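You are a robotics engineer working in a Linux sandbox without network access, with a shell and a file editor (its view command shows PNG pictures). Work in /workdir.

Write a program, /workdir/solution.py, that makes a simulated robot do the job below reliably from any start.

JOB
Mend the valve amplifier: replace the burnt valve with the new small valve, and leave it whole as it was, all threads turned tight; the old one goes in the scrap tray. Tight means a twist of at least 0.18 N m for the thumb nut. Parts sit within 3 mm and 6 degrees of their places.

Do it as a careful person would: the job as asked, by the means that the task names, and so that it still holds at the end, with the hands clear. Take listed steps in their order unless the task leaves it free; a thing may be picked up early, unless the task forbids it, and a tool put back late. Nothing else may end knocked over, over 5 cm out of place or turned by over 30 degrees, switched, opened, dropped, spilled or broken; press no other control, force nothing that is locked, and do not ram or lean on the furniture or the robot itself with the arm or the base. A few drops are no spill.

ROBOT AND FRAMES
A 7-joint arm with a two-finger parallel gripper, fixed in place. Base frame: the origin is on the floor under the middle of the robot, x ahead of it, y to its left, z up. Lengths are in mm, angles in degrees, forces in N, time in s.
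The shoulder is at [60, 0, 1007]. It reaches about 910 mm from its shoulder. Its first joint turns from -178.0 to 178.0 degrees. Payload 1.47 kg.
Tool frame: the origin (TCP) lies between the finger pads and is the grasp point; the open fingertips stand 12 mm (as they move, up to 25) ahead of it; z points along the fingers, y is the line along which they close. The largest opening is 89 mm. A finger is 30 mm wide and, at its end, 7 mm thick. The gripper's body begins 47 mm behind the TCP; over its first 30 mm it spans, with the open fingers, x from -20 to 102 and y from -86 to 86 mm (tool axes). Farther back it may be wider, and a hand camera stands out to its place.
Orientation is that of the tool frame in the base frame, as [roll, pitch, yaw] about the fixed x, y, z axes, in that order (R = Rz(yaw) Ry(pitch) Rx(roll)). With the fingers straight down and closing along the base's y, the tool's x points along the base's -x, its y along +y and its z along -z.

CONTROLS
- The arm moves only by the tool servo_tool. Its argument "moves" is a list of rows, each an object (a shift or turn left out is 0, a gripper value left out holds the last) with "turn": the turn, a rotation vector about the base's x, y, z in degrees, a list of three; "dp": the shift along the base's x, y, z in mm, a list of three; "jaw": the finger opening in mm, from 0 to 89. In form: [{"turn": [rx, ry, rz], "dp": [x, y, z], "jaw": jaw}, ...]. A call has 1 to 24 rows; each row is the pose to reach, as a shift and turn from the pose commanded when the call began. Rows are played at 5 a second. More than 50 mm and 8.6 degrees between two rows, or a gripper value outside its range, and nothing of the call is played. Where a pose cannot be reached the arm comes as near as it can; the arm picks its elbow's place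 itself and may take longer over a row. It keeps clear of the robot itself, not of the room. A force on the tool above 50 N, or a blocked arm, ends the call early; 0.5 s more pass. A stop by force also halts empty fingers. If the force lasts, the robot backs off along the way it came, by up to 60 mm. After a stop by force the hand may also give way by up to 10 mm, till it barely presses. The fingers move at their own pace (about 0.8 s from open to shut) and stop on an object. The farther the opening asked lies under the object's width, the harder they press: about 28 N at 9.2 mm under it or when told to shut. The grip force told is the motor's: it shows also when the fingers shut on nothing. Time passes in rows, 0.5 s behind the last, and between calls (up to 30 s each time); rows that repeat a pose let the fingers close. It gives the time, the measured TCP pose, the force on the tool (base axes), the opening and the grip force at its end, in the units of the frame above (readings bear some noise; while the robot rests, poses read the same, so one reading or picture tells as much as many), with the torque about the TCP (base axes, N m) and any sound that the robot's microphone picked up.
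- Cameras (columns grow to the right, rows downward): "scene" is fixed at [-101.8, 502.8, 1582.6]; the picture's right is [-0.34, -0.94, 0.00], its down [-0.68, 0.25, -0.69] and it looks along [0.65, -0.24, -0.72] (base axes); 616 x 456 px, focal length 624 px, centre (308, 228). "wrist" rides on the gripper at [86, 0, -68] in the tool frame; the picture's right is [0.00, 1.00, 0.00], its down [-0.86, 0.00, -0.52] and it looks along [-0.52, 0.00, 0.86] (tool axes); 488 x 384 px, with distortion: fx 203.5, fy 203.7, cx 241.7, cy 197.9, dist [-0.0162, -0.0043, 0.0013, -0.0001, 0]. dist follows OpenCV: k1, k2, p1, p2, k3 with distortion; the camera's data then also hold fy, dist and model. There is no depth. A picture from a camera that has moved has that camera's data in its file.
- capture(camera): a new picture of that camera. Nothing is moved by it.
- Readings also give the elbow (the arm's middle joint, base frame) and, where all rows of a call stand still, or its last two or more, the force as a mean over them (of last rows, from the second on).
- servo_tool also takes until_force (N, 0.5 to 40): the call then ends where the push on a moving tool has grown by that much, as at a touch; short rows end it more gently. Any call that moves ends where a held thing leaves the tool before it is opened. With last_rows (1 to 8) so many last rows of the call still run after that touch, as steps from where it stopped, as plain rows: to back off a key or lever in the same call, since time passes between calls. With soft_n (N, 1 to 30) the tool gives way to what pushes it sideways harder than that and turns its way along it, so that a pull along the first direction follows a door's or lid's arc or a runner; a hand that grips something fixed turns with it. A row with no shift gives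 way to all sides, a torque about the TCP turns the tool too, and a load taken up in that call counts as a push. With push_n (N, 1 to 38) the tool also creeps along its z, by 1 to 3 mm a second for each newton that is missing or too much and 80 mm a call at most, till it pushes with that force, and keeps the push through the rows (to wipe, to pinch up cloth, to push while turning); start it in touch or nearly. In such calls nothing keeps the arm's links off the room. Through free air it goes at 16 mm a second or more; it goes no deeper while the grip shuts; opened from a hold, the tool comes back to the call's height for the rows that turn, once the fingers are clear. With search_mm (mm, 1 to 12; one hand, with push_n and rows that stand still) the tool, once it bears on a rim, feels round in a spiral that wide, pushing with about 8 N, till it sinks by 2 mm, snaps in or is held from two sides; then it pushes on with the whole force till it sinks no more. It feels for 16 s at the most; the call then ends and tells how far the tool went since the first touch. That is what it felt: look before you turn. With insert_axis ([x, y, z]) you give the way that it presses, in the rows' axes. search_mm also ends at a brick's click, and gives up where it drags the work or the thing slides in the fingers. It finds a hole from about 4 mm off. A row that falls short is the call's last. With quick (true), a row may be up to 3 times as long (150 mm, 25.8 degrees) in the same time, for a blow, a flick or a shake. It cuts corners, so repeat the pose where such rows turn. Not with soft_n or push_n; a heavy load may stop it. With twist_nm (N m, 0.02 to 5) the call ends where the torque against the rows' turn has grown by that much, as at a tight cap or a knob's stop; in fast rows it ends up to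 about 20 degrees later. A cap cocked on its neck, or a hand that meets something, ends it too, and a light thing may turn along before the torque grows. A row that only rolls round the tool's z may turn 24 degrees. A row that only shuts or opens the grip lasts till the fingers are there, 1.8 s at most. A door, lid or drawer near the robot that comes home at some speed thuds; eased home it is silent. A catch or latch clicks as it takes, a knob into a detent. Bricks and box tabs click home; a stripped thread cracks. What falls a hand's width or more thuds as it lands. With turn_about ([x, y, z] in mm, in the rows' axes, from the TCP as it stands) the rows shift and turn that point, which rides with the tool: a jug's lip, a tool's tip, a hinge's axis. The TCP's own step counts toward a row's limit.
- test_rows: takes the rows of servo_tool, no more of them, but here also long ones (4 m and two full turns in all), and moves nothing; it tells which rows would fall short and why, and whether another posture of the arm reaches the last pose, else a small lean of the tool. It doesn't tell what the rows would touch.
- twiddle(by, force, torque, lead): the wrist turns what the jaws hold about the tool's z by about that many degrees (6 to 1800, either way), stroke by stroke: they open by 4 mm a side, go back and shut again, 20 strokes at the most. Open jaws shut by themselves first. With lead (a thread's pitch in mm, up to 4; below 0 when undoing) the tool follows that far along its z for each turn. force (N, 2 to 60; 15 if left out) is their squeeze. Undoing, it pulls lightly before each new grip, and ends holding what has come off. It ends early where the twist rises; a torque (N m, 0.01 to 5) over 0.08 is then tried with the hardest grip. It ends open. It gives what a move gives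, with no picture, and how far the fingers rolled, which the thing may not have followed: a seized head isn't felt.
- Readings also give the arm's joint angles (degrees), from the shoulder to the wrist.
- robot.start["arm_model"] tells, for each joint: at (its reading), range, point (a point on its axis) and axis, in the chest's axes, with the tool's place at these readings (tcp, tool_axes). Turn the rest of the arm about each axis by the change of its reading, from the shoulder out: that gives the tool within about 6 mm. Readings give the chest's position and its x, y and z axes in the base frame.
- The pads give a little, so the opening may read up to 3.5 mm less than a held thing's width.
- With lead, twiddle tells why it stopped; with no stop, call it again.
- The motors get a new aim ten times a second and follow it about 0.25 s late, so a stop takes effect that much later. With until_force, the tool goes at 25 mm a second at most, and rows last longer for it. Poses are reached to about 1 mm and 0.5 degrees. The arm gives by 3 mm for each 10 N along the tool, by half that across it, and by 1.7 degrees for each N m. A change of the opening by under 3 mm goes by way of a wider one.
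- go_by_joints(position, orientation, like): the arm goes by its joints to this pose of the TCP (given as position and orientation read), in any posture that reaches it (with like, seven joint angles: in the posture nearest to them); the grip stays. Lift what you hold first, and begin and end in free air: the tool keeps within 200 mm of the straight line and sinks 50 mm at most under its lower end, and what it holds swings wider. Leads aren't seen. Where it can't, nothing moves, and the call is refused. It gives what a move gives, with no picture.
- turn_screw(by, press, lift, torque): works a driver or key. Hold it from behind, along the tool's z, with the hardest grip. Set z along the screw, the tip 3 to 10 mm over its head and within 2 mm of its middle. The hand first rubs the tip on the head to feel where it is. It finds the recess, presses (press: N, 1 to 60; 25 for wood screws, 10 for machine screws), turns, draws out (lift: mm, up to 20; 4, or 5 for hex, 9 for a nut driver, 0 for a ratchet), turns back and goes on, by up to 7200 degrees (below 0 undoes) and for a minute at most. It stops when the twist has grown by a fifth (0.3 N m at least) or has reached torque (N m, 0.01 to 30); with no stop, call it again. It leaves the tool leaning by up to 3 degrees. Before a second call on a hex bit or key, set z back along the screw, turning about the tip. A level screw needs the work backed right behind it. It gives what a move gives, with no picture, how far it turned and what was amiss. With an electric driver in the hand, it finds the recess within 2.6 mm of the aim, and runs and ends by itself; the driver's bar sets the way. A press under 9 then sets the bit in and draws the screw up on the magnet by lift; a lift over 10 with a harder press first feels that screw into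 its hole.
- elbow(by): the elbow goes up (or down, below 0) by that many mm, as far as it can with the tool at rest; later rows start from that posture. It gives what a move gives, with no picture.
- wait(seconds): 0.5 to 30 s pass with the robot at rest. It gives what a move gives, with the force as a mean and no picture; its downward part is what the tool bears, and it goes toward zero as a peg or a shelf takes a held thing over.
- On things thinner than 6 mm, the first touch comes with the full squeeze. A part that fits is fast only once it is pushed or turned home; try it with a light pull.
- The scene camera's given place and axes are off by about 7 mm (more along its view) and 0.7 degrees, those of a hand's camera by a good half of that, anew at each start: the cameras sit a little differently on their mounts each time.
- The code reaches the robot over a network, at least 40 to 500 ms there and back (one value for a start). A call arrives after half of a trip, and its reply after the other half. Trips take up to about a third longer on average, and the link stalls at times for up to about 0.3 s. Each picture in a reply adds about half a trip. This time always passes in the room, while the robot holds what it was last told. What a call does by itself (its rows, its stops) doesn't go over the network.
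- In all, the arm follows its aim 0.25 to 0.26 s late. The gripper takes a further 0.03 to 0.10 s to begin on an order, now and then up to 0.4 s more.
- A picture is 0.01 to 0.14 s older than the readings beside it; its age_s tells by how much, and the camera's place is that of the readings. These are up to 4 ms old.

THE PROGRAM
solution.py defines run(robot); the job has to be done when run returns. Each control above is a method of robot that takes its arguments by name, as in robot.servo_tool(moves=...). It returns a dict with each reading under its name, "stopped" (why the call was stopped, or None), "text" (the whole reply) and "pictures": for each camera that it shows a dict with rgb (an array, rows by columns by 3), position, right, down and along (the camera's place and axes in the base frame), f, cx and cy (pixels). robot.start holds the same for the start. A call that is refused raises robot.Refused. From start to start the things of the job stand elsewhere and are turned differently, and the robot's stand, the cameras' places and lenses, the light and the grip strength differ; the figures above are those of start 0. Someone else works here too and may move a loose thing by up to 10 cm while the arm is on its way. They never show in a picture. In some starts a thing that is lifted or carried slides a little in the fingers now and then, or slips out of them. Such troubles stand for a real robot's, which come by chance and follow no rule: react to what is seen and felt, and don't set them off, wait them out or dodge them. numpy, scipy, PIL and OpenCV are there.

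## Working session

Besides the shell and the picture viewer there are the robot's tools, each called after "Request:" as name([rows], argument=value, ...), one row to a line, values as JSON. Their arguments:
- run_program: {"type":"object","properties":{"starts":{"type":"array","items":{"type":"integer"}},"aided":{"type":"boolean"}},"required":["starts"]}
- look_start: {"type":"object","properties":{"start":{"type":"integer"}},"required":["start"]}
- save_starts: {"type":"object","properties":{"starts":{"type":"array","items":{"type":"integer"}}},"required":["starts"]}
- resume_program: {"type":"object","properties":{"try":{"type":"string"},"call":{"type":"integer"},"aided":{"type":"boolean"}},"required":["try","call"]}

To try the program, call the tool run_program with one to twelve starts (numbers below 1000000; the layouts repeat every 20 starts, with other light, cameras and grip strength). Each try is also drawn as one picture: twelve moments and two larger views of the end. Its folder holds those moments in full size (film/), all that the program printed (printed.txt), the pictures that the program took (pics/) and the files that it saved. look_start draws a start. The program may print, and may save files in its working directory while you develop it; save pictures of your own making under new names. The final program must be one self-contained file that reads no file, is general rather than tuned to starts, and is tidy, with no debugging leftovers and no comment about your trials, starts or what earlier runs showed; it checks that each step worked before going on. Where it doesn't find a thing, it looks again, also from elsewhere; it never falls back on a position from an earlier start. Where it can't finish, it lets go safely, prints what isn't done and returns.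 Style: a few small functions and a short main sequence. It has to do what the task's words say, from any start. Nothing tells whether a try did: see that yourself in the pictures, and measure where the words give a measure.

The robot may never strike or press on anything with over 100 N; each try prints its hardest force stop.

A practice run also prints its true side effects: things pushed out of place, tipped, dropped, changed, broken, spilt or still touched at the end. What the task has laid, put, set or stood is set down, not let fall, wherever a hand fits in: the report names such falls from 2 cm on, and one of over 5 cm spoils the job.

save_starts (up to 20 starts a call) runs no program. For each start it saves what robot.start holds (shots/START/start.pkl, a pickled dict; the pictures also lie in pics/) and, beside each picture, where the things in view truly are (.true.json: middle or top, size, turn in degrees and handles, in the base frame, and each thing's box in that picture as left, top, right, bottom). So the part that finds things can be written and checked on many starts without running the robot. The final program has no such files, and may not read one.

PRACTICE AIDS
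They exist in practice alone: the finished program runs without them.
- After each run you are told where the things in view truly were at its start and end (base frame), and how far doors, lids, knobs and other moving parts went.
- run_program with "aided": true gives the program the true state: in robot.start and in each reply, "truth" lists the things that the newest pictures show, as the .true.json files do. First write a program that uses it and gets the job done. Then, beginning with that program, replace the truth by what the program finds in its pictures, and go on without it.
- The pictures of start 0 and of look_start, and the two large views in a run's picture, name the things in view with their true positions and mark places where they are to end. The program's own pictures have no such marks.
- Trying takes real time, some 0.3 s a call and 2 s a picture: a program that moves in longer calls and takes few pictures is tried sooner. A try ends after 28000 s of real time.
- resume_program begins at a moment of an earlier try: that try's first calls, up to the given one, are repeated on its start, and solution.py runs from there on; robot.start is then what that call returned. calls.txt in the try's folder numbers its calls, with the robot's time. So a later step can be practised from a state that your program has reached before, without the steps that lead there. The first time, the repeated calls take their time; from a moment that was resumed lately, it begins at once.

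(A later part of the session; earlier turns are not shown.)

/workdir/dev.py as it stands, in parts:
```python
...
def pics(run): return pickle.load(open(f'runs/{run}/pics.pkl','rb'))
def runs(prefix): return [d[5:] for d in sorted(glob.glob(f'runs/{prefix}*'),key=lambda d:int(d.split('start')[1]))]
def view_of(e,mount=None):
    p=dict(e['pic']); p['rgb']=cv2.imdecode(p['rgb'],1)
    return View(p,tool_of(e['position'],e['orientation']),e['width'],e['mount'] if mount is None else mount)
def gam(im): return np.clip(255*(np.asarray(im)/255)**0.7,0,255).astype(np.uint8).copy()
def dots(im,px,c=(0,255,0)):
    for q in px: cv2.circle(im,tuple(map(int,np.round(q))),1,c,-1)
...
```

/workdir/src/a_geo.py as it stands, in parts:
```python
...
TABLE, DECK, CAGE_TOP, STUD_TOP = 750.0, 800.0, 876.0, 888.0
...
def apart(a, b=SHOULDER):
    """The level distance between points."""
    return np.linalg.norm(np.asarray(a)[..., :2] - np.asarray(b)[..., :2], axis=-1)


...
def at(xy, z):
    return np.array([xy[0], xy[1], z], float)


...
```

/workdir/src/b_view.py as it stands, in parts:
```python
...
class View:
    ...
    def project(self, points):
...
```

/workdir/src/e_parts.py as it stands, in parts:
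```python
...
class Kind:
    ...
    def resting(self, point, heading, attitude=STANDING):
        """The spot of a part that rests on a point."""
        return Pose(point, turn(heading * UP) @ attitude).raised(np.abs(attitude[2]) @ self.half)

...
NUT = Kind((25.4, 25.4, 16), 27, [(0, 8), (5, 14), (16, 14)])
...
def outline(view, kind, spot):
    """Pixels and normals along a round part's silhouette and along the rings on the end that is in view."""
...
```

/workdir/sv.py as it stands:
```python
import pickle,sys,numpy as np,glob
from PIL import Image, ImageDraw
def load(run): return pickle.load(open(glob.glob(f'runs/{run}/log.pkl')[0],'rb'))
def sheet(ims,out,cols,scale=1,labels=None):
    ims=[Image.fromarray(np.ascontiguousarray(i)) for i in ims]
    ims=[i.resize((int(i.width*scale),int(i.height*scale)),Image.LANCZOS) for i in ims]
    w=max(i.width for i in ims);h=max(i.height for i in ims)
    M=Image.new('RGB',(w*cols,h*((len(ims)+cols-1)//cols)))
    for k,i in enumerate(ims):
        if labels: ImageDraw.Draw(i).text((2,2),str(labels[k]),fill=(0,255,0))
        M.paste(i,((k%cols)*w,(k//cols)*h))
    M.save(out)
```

```bash
cd /workdir && grep -E "# (twist|grasp new|park|inspect|closer|down new)" runs/031_start4/log.txt | cut -c1-150; grep -E "# twist" runs/031_start5/log.txt; grep -E "# (stroke|pull)" runs/031_start5/log.txt | tail -22 | cut -c1-80; grep PIC runs/031_start4/log.txt | grep side_views | sed -E 's/^([0-9]+) .*PIC ([0-9]+).* (valve\[[0-9]+ 6[0-9]+ [^]]*\]).*/\1 \2 \3/' | cut -c1-100 | head -8
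```

```text
  # inspect [295.3 618.0 750.0] [278.1 611.7 760.5] [0.92 0.39 0.00] 0.57
  # inspect [278.1 611.7 750.0] [278.3 611.5 760.5] [0.95 0.31 0.00] 0.61
  # closer [278.3 611.5 760.5] [0.95 0.31 0.00] 0.60 3
  # inspect [278.3 611.5 750.0] [277.6 611.5 760.5] [0.93 0.37 0.00] 0.60
  # closer [278.8 611.7 760.5] [0.95 0.33 0.00] 0.59 3
  # grasp new valve [285.4 614.0 777.0] 129.2 -1.00 41.0 False
  # park [88.5 627.3 760.5] [-340.0 -170.0] [-1.00 0.00 0.00]
  # down new valve [0.07 0.60 0.02]
  # park [158.8 471.6 758.0] [-180.0 -230.0] [0.00 0.00 1.00]
  # park [412.7 216.4 758.0] [180.0 -230.0] [0.00 0.00 1.00]
  # park [285.7 315.7 788.0] [20.0 -250.0] [0.00 0.00 1.00]
  # park [74.1 528.4 782.5] [-280.0 -250.0] [0.00 0.00 1.00]
  # inspect [88.5 627.3 750.0] [87.3 626.6 760.5] [-0.10 -0.99 0.00] 0.51
  # closer [87.0 627.3 760.5] [-0.05 -1.00 0.00] 0.51 4
  # grasp new valve [86.6 620.4 777.0] -0.54 -1.00 41.0 False
  # park [60.2 627.4 760.5] [-360.0 -190.0] [-1.00 0.00 0.00]
  # down new valve [0.12 0.21 -0.89]
  # inspect [60.2 627.4 750.0] [61.2 627.7 760.5] [0.98 0.21 0.00] 0.58
  # closer [62.7 627.7 760.5] [0.98 0.21 0.00] 0.56 3
  # grasp new valve [50.5 625.1 779.6] -78.9 -0.64 41.0 False
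  # park [60.2 627.4 777.0] [-360.0 -190.0] [-0.00 0.00 1.00]
  # down new valve [-0.38 0.40 -8.01]
  # inspect [60.2 627.4 750.0] [59.2 628.9 777.0] [0.00 0.00 1.00] 0.58
  # closer [59.2 628.7 777.0] [0.00 0.00 1.00] 0.59 4
  # grasp new valve [59.2 628.7 796.0] -0.07 -1.00 41.0 True
  # down new valve [-0.03 0.40 0.40]
  # inspect [74.1 528.4 750.0] [72.9 527.1 782.5] [0.00 0.00 1.00] 0.54
  # closer [73.4 527.1 782.5] [0.00 0.00 1.00] 0.49 4
  # inspect [158.8 471.6 750.0] [157.6 472.8 758.0] [0.00 0.00 1.00] 0.48
  # closer [157.1 472.8 758.0] [0.00 0.00 1.00] 0.32 4
  # twist [0.12 0.22 0.35 0.40]
  # inspect [412.7 216.4 750.0] [411.7 217.6 758.0] [0.00 0.00 1.00] 0.43
  # closer [412.2 217.6 758.0] [0.00 0.00 1.00] 0.41 4
  # twist [0.30 0.34 0.28 0.23]
  # twist [0.05 0.09 0.12 0.21 0.24 0.33 0.35]
  # twist [0.08 0.13 0.17 0.11 0.13 0.15 0.11 0.11 0.20 0.42]
  # pull -7.88 0.00
  # pull -0.52 4.70
  # pull -7.57 0.10
  # stroke False 238.0 [331.7 396.5 906.8]
  # stroke False 476.3 [331.4 397.5 906.9]
  # stroke False 714.3 [331.9 396.6 906.0]
  # stroke False 952.7 [331.6 397.1 904.9]
  # stroke False 1190.8 [331.8 397.0 904.2]
  # stroke False 1428.8 [332.0 396.7 903.5]
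  # stroke False 1667.5 [331.1 398.0 902.8]
  # stroke False 1905.7 [331.5 397.4 902.2]
  # stroke True 1936.9 [332.9 395.4 902.2]
  # pull -7.99 0.00
  # stroke False 238.4 [452.7 304.2 906.7]
  # stroke False 476.2 [452.5 304.7 906.2]
  # stroke False 714.3 [452.7 304.8 905.6]
  # stroke False 952.0 [452.7 303.8 905.1]
  # stroke False 1190.1 [452.7 304.5 903.8]
  # stroke False 1428.2 [452.9 304.1 903.9]
  # stroke False 1666.4 [452.6 304.6 902.4]
  # stroke False 1904.4 [452.8 304.4 901.5]
  # stroke True 1997.1 [453.8 305.4 901.6]
34 14 valve[280 611 760 112 90]
43 17 valve[280 611 760 112 90]
276 31 valve[88 626 760 -2 90]
280 32 valve[88 626 760 -2 90]
306 35 valve[59 626 760 -80 90]
329 38 valve[60 628 777 -24 0]
333 39 valve[60 628 777 -24 0]
361 fit>press_home>take_upright>take>locate>inspect_round>side_views>look_from>look PIC 43 amplifier
```

View /workdir/runs/031_start4/film.png

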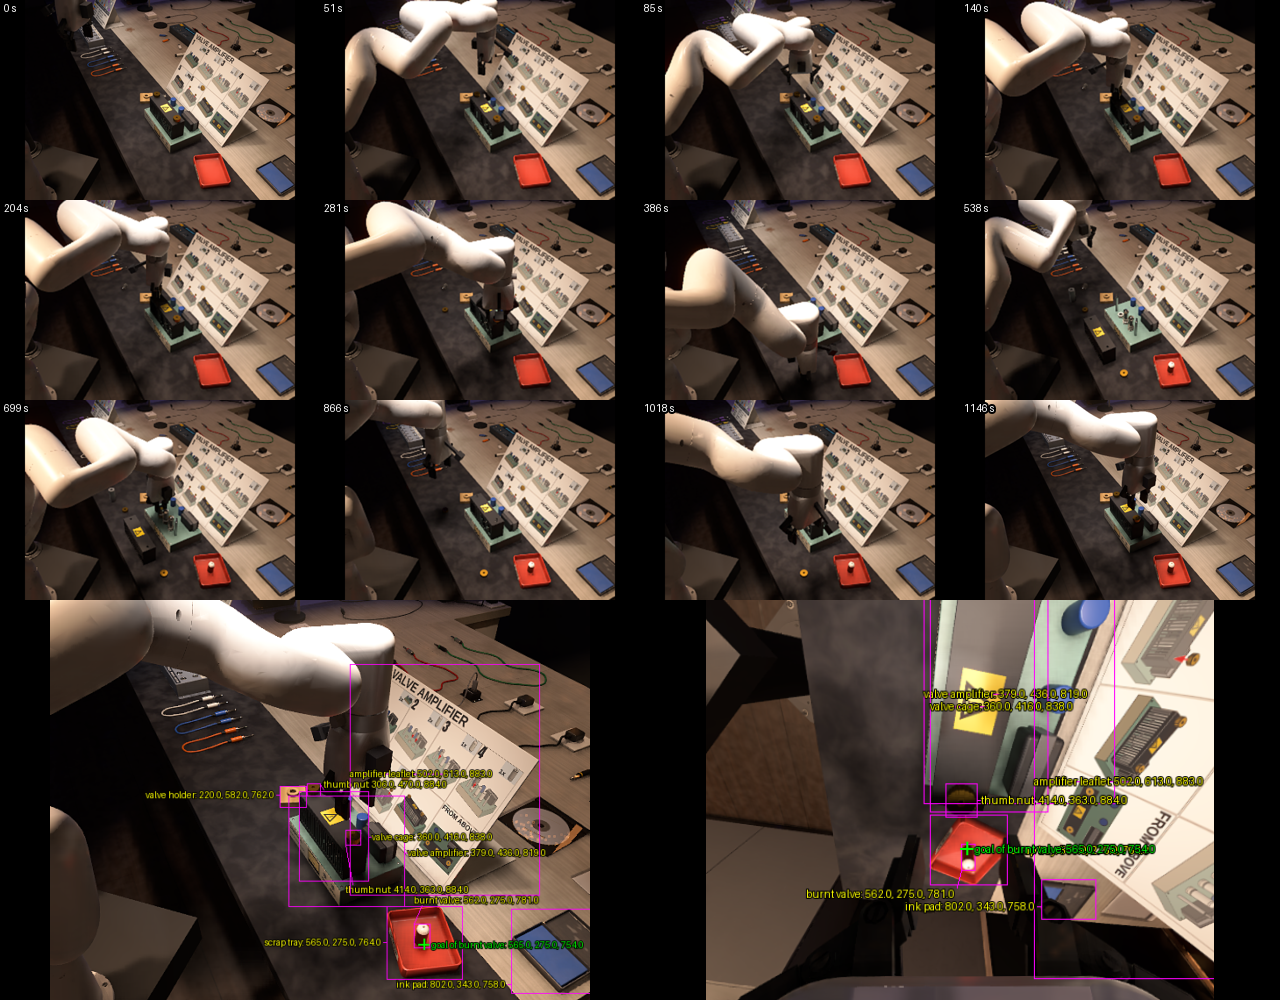

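```bash
cd /workdir && grep -E "tighten|run_down>roll" runs/031_start5/log.txt | tail -34 | sed 's/ J\[[^]]*\]//; s/screw_on>//' | cut -c1-130
```

```text
409 tighten>regrip>grip>set_jaw>rest t1002 [332.8 395.8 902.6] F[-0.66 -2.46 0.68] T-0.01 w25.6 
410 tighten>set_jaw>rest t1003 [332.8 395.8 902.6] F[-0.34 -2.86 1.19] T-0.02 w25.6 
411 tighten>roll t1004 [332.8 395.8 902.6] F[-0.10 -4.00 3.50] T0.05 w25.6 
412 tighten>roll t1005 [333.0 395.7 902.5] F[-1.00 -3.60 3.60] T0.09 w25.6 
413 tighten>roll t1006 [333.3 395.5 902.4] F[-1.60 -3.40 1.10] T0.12 w25.4 
414 tighten>roll t1008 [333.3 395.4 902.4] F[-1.20 -2.80 0.80] T0.21 w25.4 
415 tighten>roll t1009 [333.5 395.3 902.2] F[-1.00 -5.30 1.10] T0.24 w24.7 
416 tighten>roll t1010 [333.2 395.4 902.2] F[-0.50 -5.90 1.80] T0.33 w25.1 
417 tighten>roll t1011 [333.1 395.4 902.1] F[-0.50 -5.20 2.30] T0.35 w25.1 
457 run_down>roll t1118 [452.7 304.2 906.7] F[-2.00 -0.80 -0.10] T0.01 w25.2 
461 run_down>roll t1128 [452.5 304.7 906.2] F[-2.90 -1.10 -0.10] T0.03 w25.5 
465 run_down>roll t1137 [452.7 304.8 905.6] F[-3.90 -1.00 1.20] T0.0 w25.3 
469 run_down>roll t1147 [452.7 303.8 905.1] F[-3.80 -2.50 1.40] T0.03 w25.7 
473 run_down>roll t1157 [452.7 304.5 903.8] F[-3.30 -1.10 0.50] T0.03 w25.5 
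478 run_down>roll t1168 [452.9 304.1 903.9] F[-3.50 -0.30 1.10] T-0.01 w26.3 
483 run_down>roll t1178 [452.6 304.6 902.4] F[-2.20 -0.50 0.60] T-0.01 w26.0 
487 run_down>roll t1188 [452.8 304.4 901.5] F[-2.50 -0.50 -0.60] T-0.01 w25.8 
491 run_down>roll t1197 [453.8 305.4 901.6] F[2.10 2.60 0.60] T-0.01 w24.9 stopped in row 6: the torque grew by the amount asked; 
492 tighten>regrip>release>set_jaw>rest t1198 [452.5 303.3 901.5] F[0.54 0.54 -0.30] T0.05 w45.4 
493 tighten>regrip>roll t1200 [453.0 303.7 901.2] F[-0.10 0.00 0.80] T0.01 w45.4 
494 tighten>regrip>settle t1202 [453.0 303.7 901.4] F[-0.30 0.20 -0.10] T0.02 w45.4 
495 tighten>regrip>settle t1203 [454.1 304.9 901.2] F[-0.30 -0.20 0.20] T0.01 w45.4 
496 tighten>regrip>grip>set_jaw>rest t1205 [453.5 303.4 901.3] F[-1.27 -2.26 0.75] T0.01 w24.9 
497 tighten>set_jaw>rest t1206 [453.6 303.4 901.3] F[-2.04 -3.02 1.35] T-0.05 w24.9 
498 tighten>roll t1207 [453.4 303.3 901.3] F[-0.10 -3.20 -0.70] T0.08 w24.9 
499 tighten>roll t1208 [453.5 303.2 901.3] F[-2.20 -3.80 1.00] T0.13 w24.9 
500 tighten>roll t1210 [453.5 303.1 901.2] F[-3.00 -4.90 3.00] T0.17 w24.9 
501 tighten>roll t1211 [453.5 303.1 901.2] F[-2.60 -5.10 1.70] T0.11 w24.8 
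502 tighten>roll t1212 [453.7 302.9 901.3] F[-4.50 -6.00 3.20] T0.13 w25.3 
503 tighten>roll t1213 [453.6 302.9 901.3] F[-3.60 -5.60 1.70] T0.15 w25.3 
504 tighten>roll t1214 [453.5 302.8 901.3] F[-3.40 -4.70 1.50] T0.11 w25.3 
505 tighten>roll t1216 [453.4 302.8 901.3] F[-3.60 -5.70 1.20] T0.11 w25.3 
506 tighten>roll t1217 [453.2 302.9 901.3] F[-2.60 -4.70 1.80] T0.2 w25.3 
507 tighten>roll t1218 [453.0 303.2 901.2] F[-2.90 -5.70 1.80] T0.42 w25.3 
```

```bash
cd /workdir && cat > u7.py <<'E'
from dev import *
def groups(prefix,names=('thumb nut',)):
    """(run, kind name, views, truth) for each run of close + side views"""
    for r in runs(prefix):
        P=pics(r); g=[]
        for e in P+[dict(where='')]:
            w=e['where']
            if g and not ('side_views' in w or ('close_views' in w and 'close_views' in g[-1]['where'])):
                g=[x for x in g if 'close_views' in x['where']][-2:]+[x for x in g if 'side_views' in x['where']]
                c=[t for x in g for t in x['truth'] or [] if t['name'] in names and apart(t['centre'],g[-1]['position'])<20]
                if c: yield r,[view_of(x) for x in g],c[-1]
                g=[]
            if 'close_views' in w or 'side_views' in w: g.append(e)
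if __name__=='__main__':
    ims=[]
    for r,vs,t in groups('031'):
        s=NUT.resting(at(t['centre'],TABLE),0)
        for v in vs[1:]:
            uv=v.project(s.position).round(); px,_=outline(v,NUT,s)
            for img in (gam(v.rgb),np.dstack([np.uint8(255*v.golden)]*3)):
                c=cv2.resize(cv2.getRectSubPix(img,(51,51),tuple(map(float,uv))),None,fx=5,fy=5,interpolation=cv2.INTER_NEAREST)
                dots(c,(px-uv+25)*5+2,(255,0,0)); ims.append(c)
    sheet(ims,'view/a.png',6)
E
python3 u7.py
```

```text
(no output)
```

View /workdir/view/a.png

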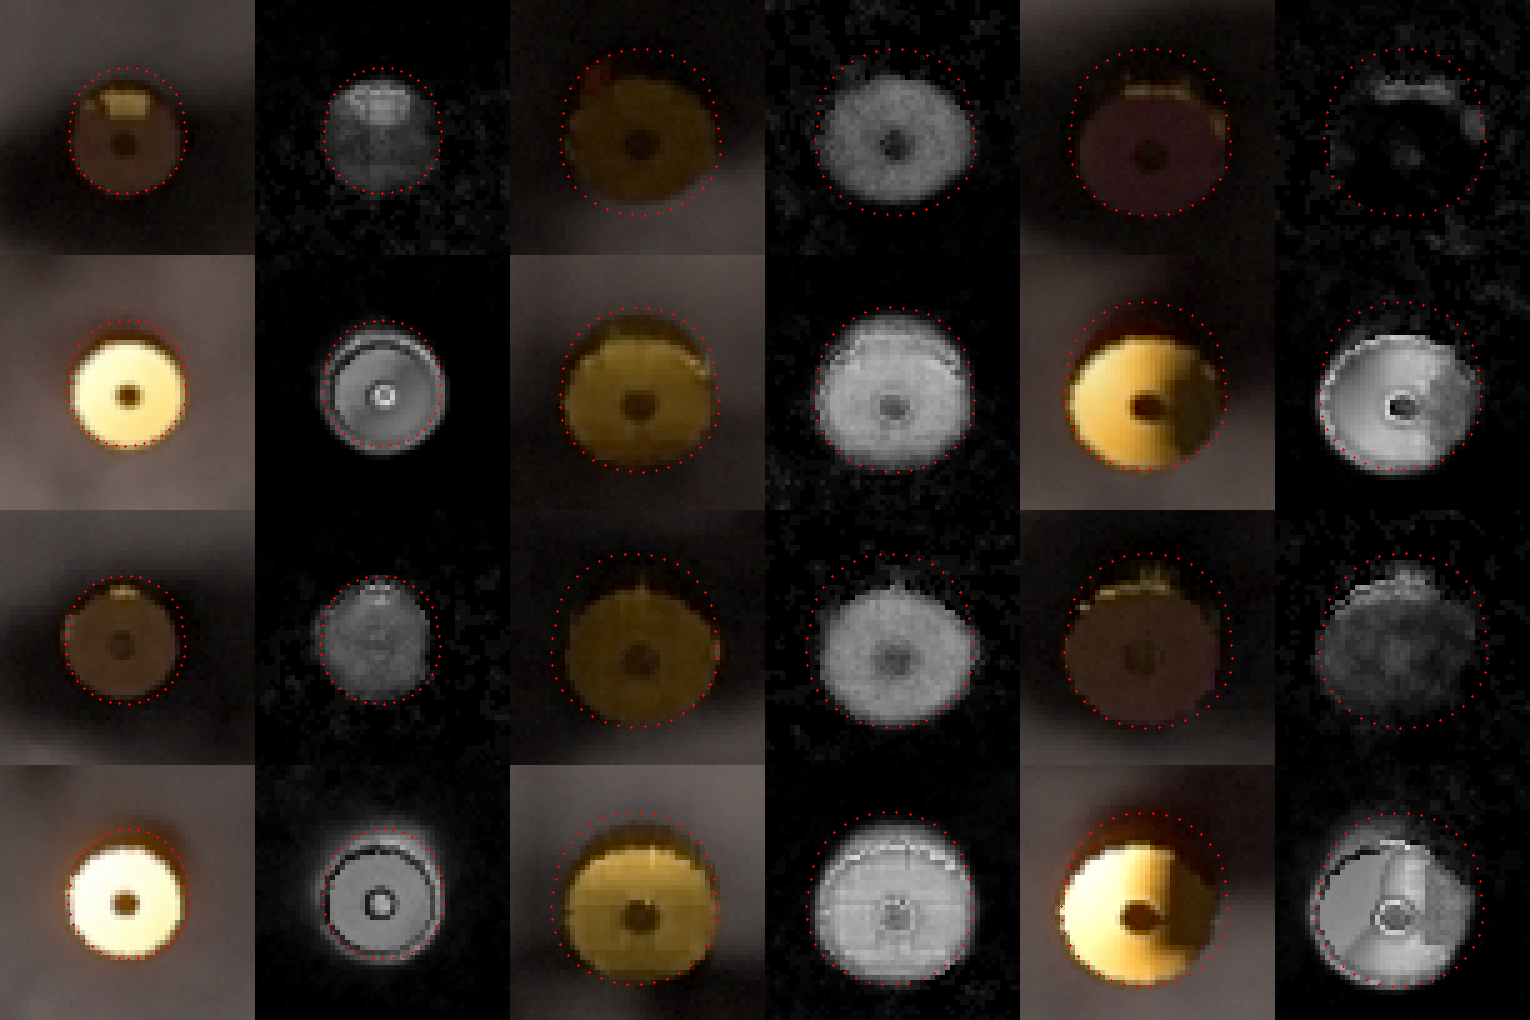

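```bash
cd /workdir && ls && wc -l src/*.py && cat src/a_geo.py src/b_view.py
```

```text
cal.pkl
cmp.py
cmp2.py
col.py
dev.py
dev_v1.py
dome.pkl
ed.py
ev.py
gp.py
lg.sh
lib0.py
mk.sh
mont.py
pics
pp.sh
runs
shots
solution.py
src
src_v1
start0
survey1.py
sv.py
t1.py
t10.py
t11.py
t12.py
t13.py
t14.py
t15.py
t16.py
t17.py
t2.py
t3.py
t4.py
t5.py
t6.py
t7.py
t8.py
t9.py
tools.py
u1.out
u1.py
u2.py
u3.py
u4.py
u5.py
u6.py
u7.py
v.py
view
x1.py
y_data.py
  168 src/a_geo.py
  127 src/b_view.py
   95 src/c_amp.py
   88 src/d_mat.py
  157 src/e_parts.py
  153 src/f_room.py
  143 src/g_arm.py
  228 src/h_bench.py
  299 src/i_hands.py
   38 src/z_dev.py
 1496 total
"""Replace the burnt valve of the valve amplifier with the new small valve.

Lengths are in mm and angles in degrees. A box is (x0, x1, y0, y1, z0, z1) in the frame
of the thing that it belongs to, and a solid is a level pose with its boxes.
"""
import itertools
import math
from collections import namedtuple
from functools import cached_property

import cv2
import numpy as np
from scipy import ndimage
from scipy.optimize import least_squares
from scipy.spatial.transform import Rotation

TABLE, DECK, CAGE_TOP, STUD_TOP = 750.0, 800.0, 876.0, 888.0
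SHOULDER = np.array([60.0, 0.0])
UP = np.array([0.0, 0.0, 1.0])

# The amplifier: x along its front, y toward its back, z as in the base frame.
STUDS, SOCKET, CAGE_MIDDLE = [(-76, -28), (76, -28)], (-40, -28), (0, -28)
CHASSIS = (-110, 110, -70, 70, TABLE, DECK)
FIXTURES = [(-91, -65, 32, 58, DECK, 840), (-23, 3, 32, 58, DECK, 840), (14, 92, 22, 66, DECK, 856),
            (-11, 51, -39, -17, DECK, 870), *[(x - 3, x + 3, y - 3, y + 3, DECK, STUD_TOP) for x, y in STUDS]]
DECK_SIZE, LABEL_SIZE = (218.0, 138.0), (40.0, 30.0)

# The hand behind its fingers, in the tool frame.
HAND = [(-25, 25, -52, 52, -100, -49), (-38, 38, -52, 52, -190, -100), (-46, 46, -46, 46, -300, -190)]
FITTINGS = [(-57, -30, -28, 28, -125, -84), (74, 112, -16, 16, -104, -66), (38, 80, -8, 8, -130, -88)]


class Trouble(Exception):
    """A step could not be done."""


# ---------------------------------------------------------------- geometry

class Pose:
    """A position, and axes as the columns of a matrix."""

    def __init__(self, position, axes=np.eye(3)):
        self.position, self.axes = np.array(position, float), axes

    def __matmul__(self, inner):
        return Pose(self.outward(inner.position), self.axes @ inner.axes)

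    def outward(self, points):
        """Points of this frame, in the frame around it."""
        return self.position + np.asarray(points) @ self.axes.T

    def inward(self, points):
        return (points - self.position) @ self.axes

    def inverse(self):
        return Pose(self.inward(np.zeros(3)), self.axes.T)

    def raised(self, by):
        return Pose(self.position + by * UP, self.axes)

    def at_height(self, z):
        return Pose(at(self.position, z), self.axes)

    @property
    def z(self):
        return self.position[2]

    @property
    def heading(self):
        return heading_of(self.axes[:, 0])

    @property
    def roll(self):
        """The heading, counted from the bearing at which the shoulder sees this pose."""
        return wrap(self.heading - bearing_of(self.position))


def wrap(angle):
    return (angle + 180) % 360 - 180


def unit(heading):
    return np.array([math.cos(math.radians(heading)), math.sin(math.radians(heading))])


def heading_of(vector):
    return math.degrees(math.atan2(vector[1], vector[0]))


def bearing_of(point):
    return heading_of(point[:2] - SHOULDER)


def apart(a, b=SHOULDER):
    """The level distance between points."""
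    return np.linalg.norm(np.asarray(a)[..., :2] - np.asarray(b)[..., :2], axis=-1)


def polar(bearing, distance):
    return SHOULDER + distance * unit(bearing)


def at(xy, z):
    return np.array([xy[0], xy[1], z], float)


def turn(vector):
    return Rotation.from_rotvec(vector, degrees=True).as_matrix()


def turn_between(start, end):
    return Rotation.from_matrix(end @ start.T).as_rotvec(degrees=True)


def level_pose(xy, heading):
    return Pose(at(xy, 0), turn(heading * UP))


def hand_pose(position, heading, lean=0.0):
    """The tool with its fingers down and its camera toward heading; the fingers lean that way."""
    return Pose(position, turn(heading * UP) @ np.diag([1.0, -1.0, -1.0]) @ turn([0, lean, 0]))


def grid(xs, ys, z):
    x, y = np.meshgrid(xs, ys)
    return np.stack([x, y, np.full(x.shape, float(z))], -1)


def rectangle(size, middle, step):
    """Points along a level rectangle, clear of its corners, and their outward normals."""
    points, normals = [], []
    for normal in np.array([(1, 0), (0, 1), (-1, 0), (0, -1)]):
        out, side = size if normal[0] else size[::-1]
        for s in np.linspace(3 - side / 2, side / 2 - 3, int(side / step)):
            points.append(middle + at(normal * out / 2 + s * normal[::-1], 0))
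            normals.append(at(normal, 0))
    return np.array(points), np.array(normals)


def skin(boxes, step=9):
    """Points spread over the faces of boxes."""
    points = []
    for box in boxes:
        lines = [np.linspace(a, b, math.ceil((b - a) / step) + 1) for a, b in zip(box[0::2], box[1::2])]
        block = np.stack(np.meshgrid(*lines), -1).reshape(-1, 3)
        points.append(block[((block == box[0::2]) | (block == box[1::2])).any(1)])
    return np.vstack(points)


def hidden(eye, points, boxes, margin):
    """Which points lie in or behind one of the boxes, as seen from eye."""
    rays = points - eye
    rays = np.where(np.abs(rays) < 1e-6, 1e-6, rays)
    result = np.zeros(points.shape[:-1], bool)
    for box in boxes:
        a = (np.array(box[0::2]) - margin - eye) / rays
        b = (np.array(box[1::2]) + margin - eye) / rays
        enter, leave = np.minimum(a, b).max(-1), np.maximum(a, b).min(-1)
        result |= (enter < leave) & (enter < 1) & (leave > 0)
    return result


def finger_boxes(opening):
    tip = np.interp(opening, [0, 20, 35, 50, 60, 89], [24.4, 25.3, 24.5, 23.1, 21.2, 12.3])
    y = opening / 2
    one = [(-15, 15, y, y + 7, tip - 43, tip), (-8, 8, y, y + 15, tip - 43, tip - 7),
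           (-15, 15, y - 5, y + 22, tip - 70, tip - 43), (-8, 8, y, min(y + 48, 86), -100, tip - 62)]
    return one + [(x0, x1, -y1, -y0, z0, z1) for x0, x1, y0, y1, z0, z1 in one]


# ---------------------------------------------------------------- pictures

class View:
    """A picture, with its camera and the hand that carried it."""

    def __init__(self, picture, tool, opening, mount):
        self.rgb = np.asarray(picture['rgb'], np.float32)
        self.grey = self.rgb.mean(2)
        self.focal = np.array([picture['f'], picture.get('fy', picture['f'])])
        self.centre = np.array([picture['cx'], picture['cy']])
        self.dist = np.array(picture.get('dist', np.zeros(5)), float)
        self.given = Pose(picture['position'], np.array([picture['right'], picture['down'], picture['along']]).T)
        self.hand = (tool, finger_boxes(opening) + HAND[:1])
        self.correct(mount)

    def correct(self, mount):
        """Apply the camera's shift and turn on its mount."""
        self.camera = self.given @ Pose(mount[:3], turn(mount[3:]))
        self.eye = self.camera.position

    @cached_property
    def yellow(self):
        """The excess of green over blue, which a white sheen leaves as it is; what glares counts as yellow too."""
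        red, green, blue = np.moveaxis(self.rgb, -1, 0)
        return np.maximum(green - np.median((green + 5) / (blue + 5)) * blue, 3 * (np.minimum(red, green) - 210))

    @cached_property
    def golden(self):
        """The share of yellow in each pixel, which a shadow leaves as it is."""
        return np.clip(self.yellow / (self.grey + 15), 0, 1)

    @cached_property
    def slopes(self):
        """The relative change of brightness to the right and downward."""
        return slopes_of(np.log(self.grey + 10))

    @cached_property
    def golden_slopes(self):
        return slopes_of(0.7 * self.golden)

    def project(self, points):
        p = self.camera.inward(points)
        depth = np.maximum(p[..., 2], 1e-3)
        x, y = np.clip(p[..., 0] / depth, -2, 2), np.clip(p[..., 1] / depth, -2, 2)
        k1, k2, p1, p2, k3 = self.dist
        r = x * x + y * y
        gain = 1 + r * (k1 + r * (k2 + r * k3))
        u = x * gain + 2 * p1 * x * y + p2 * (r + 2 * x * x)
        v = y * gain + p1 * (r + 2 * y * y) + 2 * p2 * x * y
        return np.stack([u, v], -1) * self.focal + self.centre

    def shows(self, points, solids=(), margin=3, border=4):
        """Which points lie in the picture, behind neither the hand nor one of the solids."""
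        pixels = self.project(points)
        shown = ((pixels > border) & (pixels < np.array(self.grey.shape[::-1]) - border - 1)).all(-1)
        shown &= self.camera.inward(points)[..., 2] > 10
        for (pose, boxes), spare in [(self.hand, 2), *[(solid, margin) for solid in solids]]:
            shown &= ~hidden(pose.inward(self.eye), pose.inward(points), boxes, spare)
        return shown

    def sample(self, image, points):
        return read_pixels(image, self.project(points))


def slopes_of(image):
    return np.stack(np.gradient(cv2.GaussianBlur(image, (0, 0), 0.7))[::-1], -1)


def read_pixels(image, pixels):
    flat = pixels.reshape(-1, 2).astype(np.float32)
    rows = np.pad(flat, ((0, -len(flat) % 512 or 512), (0, 0))).reshape(-1, 512, 2)
    values = cv2.remap(np.asarray(image, np.float32), rows, None, cv2.INTER_LINEAR, borderMode=cv2.BORDER_REPLICATE)
    return values.reshape(-1, *image.shape[2:])[:len(flat)].reshape(pixels.shape[:-1] + image.shape[2:])


# What a view should show of a flat thing's outline: points and outward normals in that thing's frame.
Sight = namedtuple('Sight', 'view image points normals')


def find_edges(sight, pose, reach):
    """Near each point of a sight, the strongest step from bright inside to dark outside."""
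    view, image, points, normals = sight
    pixels, along, out = (view.project(pose.outward(points + step)) for step in (0, np.cross(UP, normals), normals))
    along = (along - pixels) / (np.linalg.norm(along - pixels, axis=1, keepdims=True) + 1e-9)
    across = along[:, ::-1] * [1, -1]
    across *= np.sign(np.sum(across * (out - pixels), 1, keepdims=True))
    steps = np.arange(-reach - 2, reach + 2.01, 0.25)
    line = pixels[:, None] + steps[:, None] * across[:, None]
    profile = sum(read_pixels(image, line + k * along[:, None]) for k in (-1, 0, 1)) / 3
    fall = -ndimage.gaussian_filter1d(profile, 3, axis=1, order=1, mode='nearest')
    best = fall[:, 8:-8].argmax(1) + 8
    rows = np.arange(len(best))
    inner, outer = profile[rows, best - 8], profile[rows, best + 8]
    clear = (inner > 1.3 * np.maximum(outer, 0) + 8) & (best > 8) & (best < len(steps) - 9)
    return view, points[clear], (pixels + steps[best][:, None] * across)[clear], across[clear]


def solve_pose(edges, pose, freedom, slack, mount=()):
    """The pose, and if given the camera's mount, that best explain the edges, and how many agree.

    freedom tells how far the pose may well shift along, and turn about, each of its own axes.
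    """
    def moved(x):
        return pose @ Pose(x[:3] * freedom[:3], turn(x[3:6] * freedom[3:]))

    def misfit(x):
        parts = [x[:6], x[6:7] - 0.3, x[7:10] / 10, x[10:]]
        for view, points, pixels, across in edges:
            if len(mount):
                view.correct(x[7:])
            parts.append(np.sum((view.project(moved(x).outward(points)) - pixels) * across, 1) + x[6])
        return np.concatenate(parts)

    x = least_squares(misfit, [0] * 6 + [0.3, *mount], loss='cauchy', f_scale=slack, x_scale='jac').x
    return moved(x), x[7:], np.sum(np.abs(misfit(x)[len(x):]) < 1)


def fit_outline(sights, pose, freedom):
    """The pose that fits the sights near a guess, and the share of their points that confirm it."""
    for reach in (9, 5, 3, 2):
        edges = [find_edges(sight, pose, reach) for sight in sights]
        if sum(len(points) for _, points, _, _ in edges) < 12:
            return pose, 0.0
        pose, _, good = solve_pose(edges, pose, freedom, reach / 4)
    return pose, good / sum(len(sight.points) for sight in sights)
```

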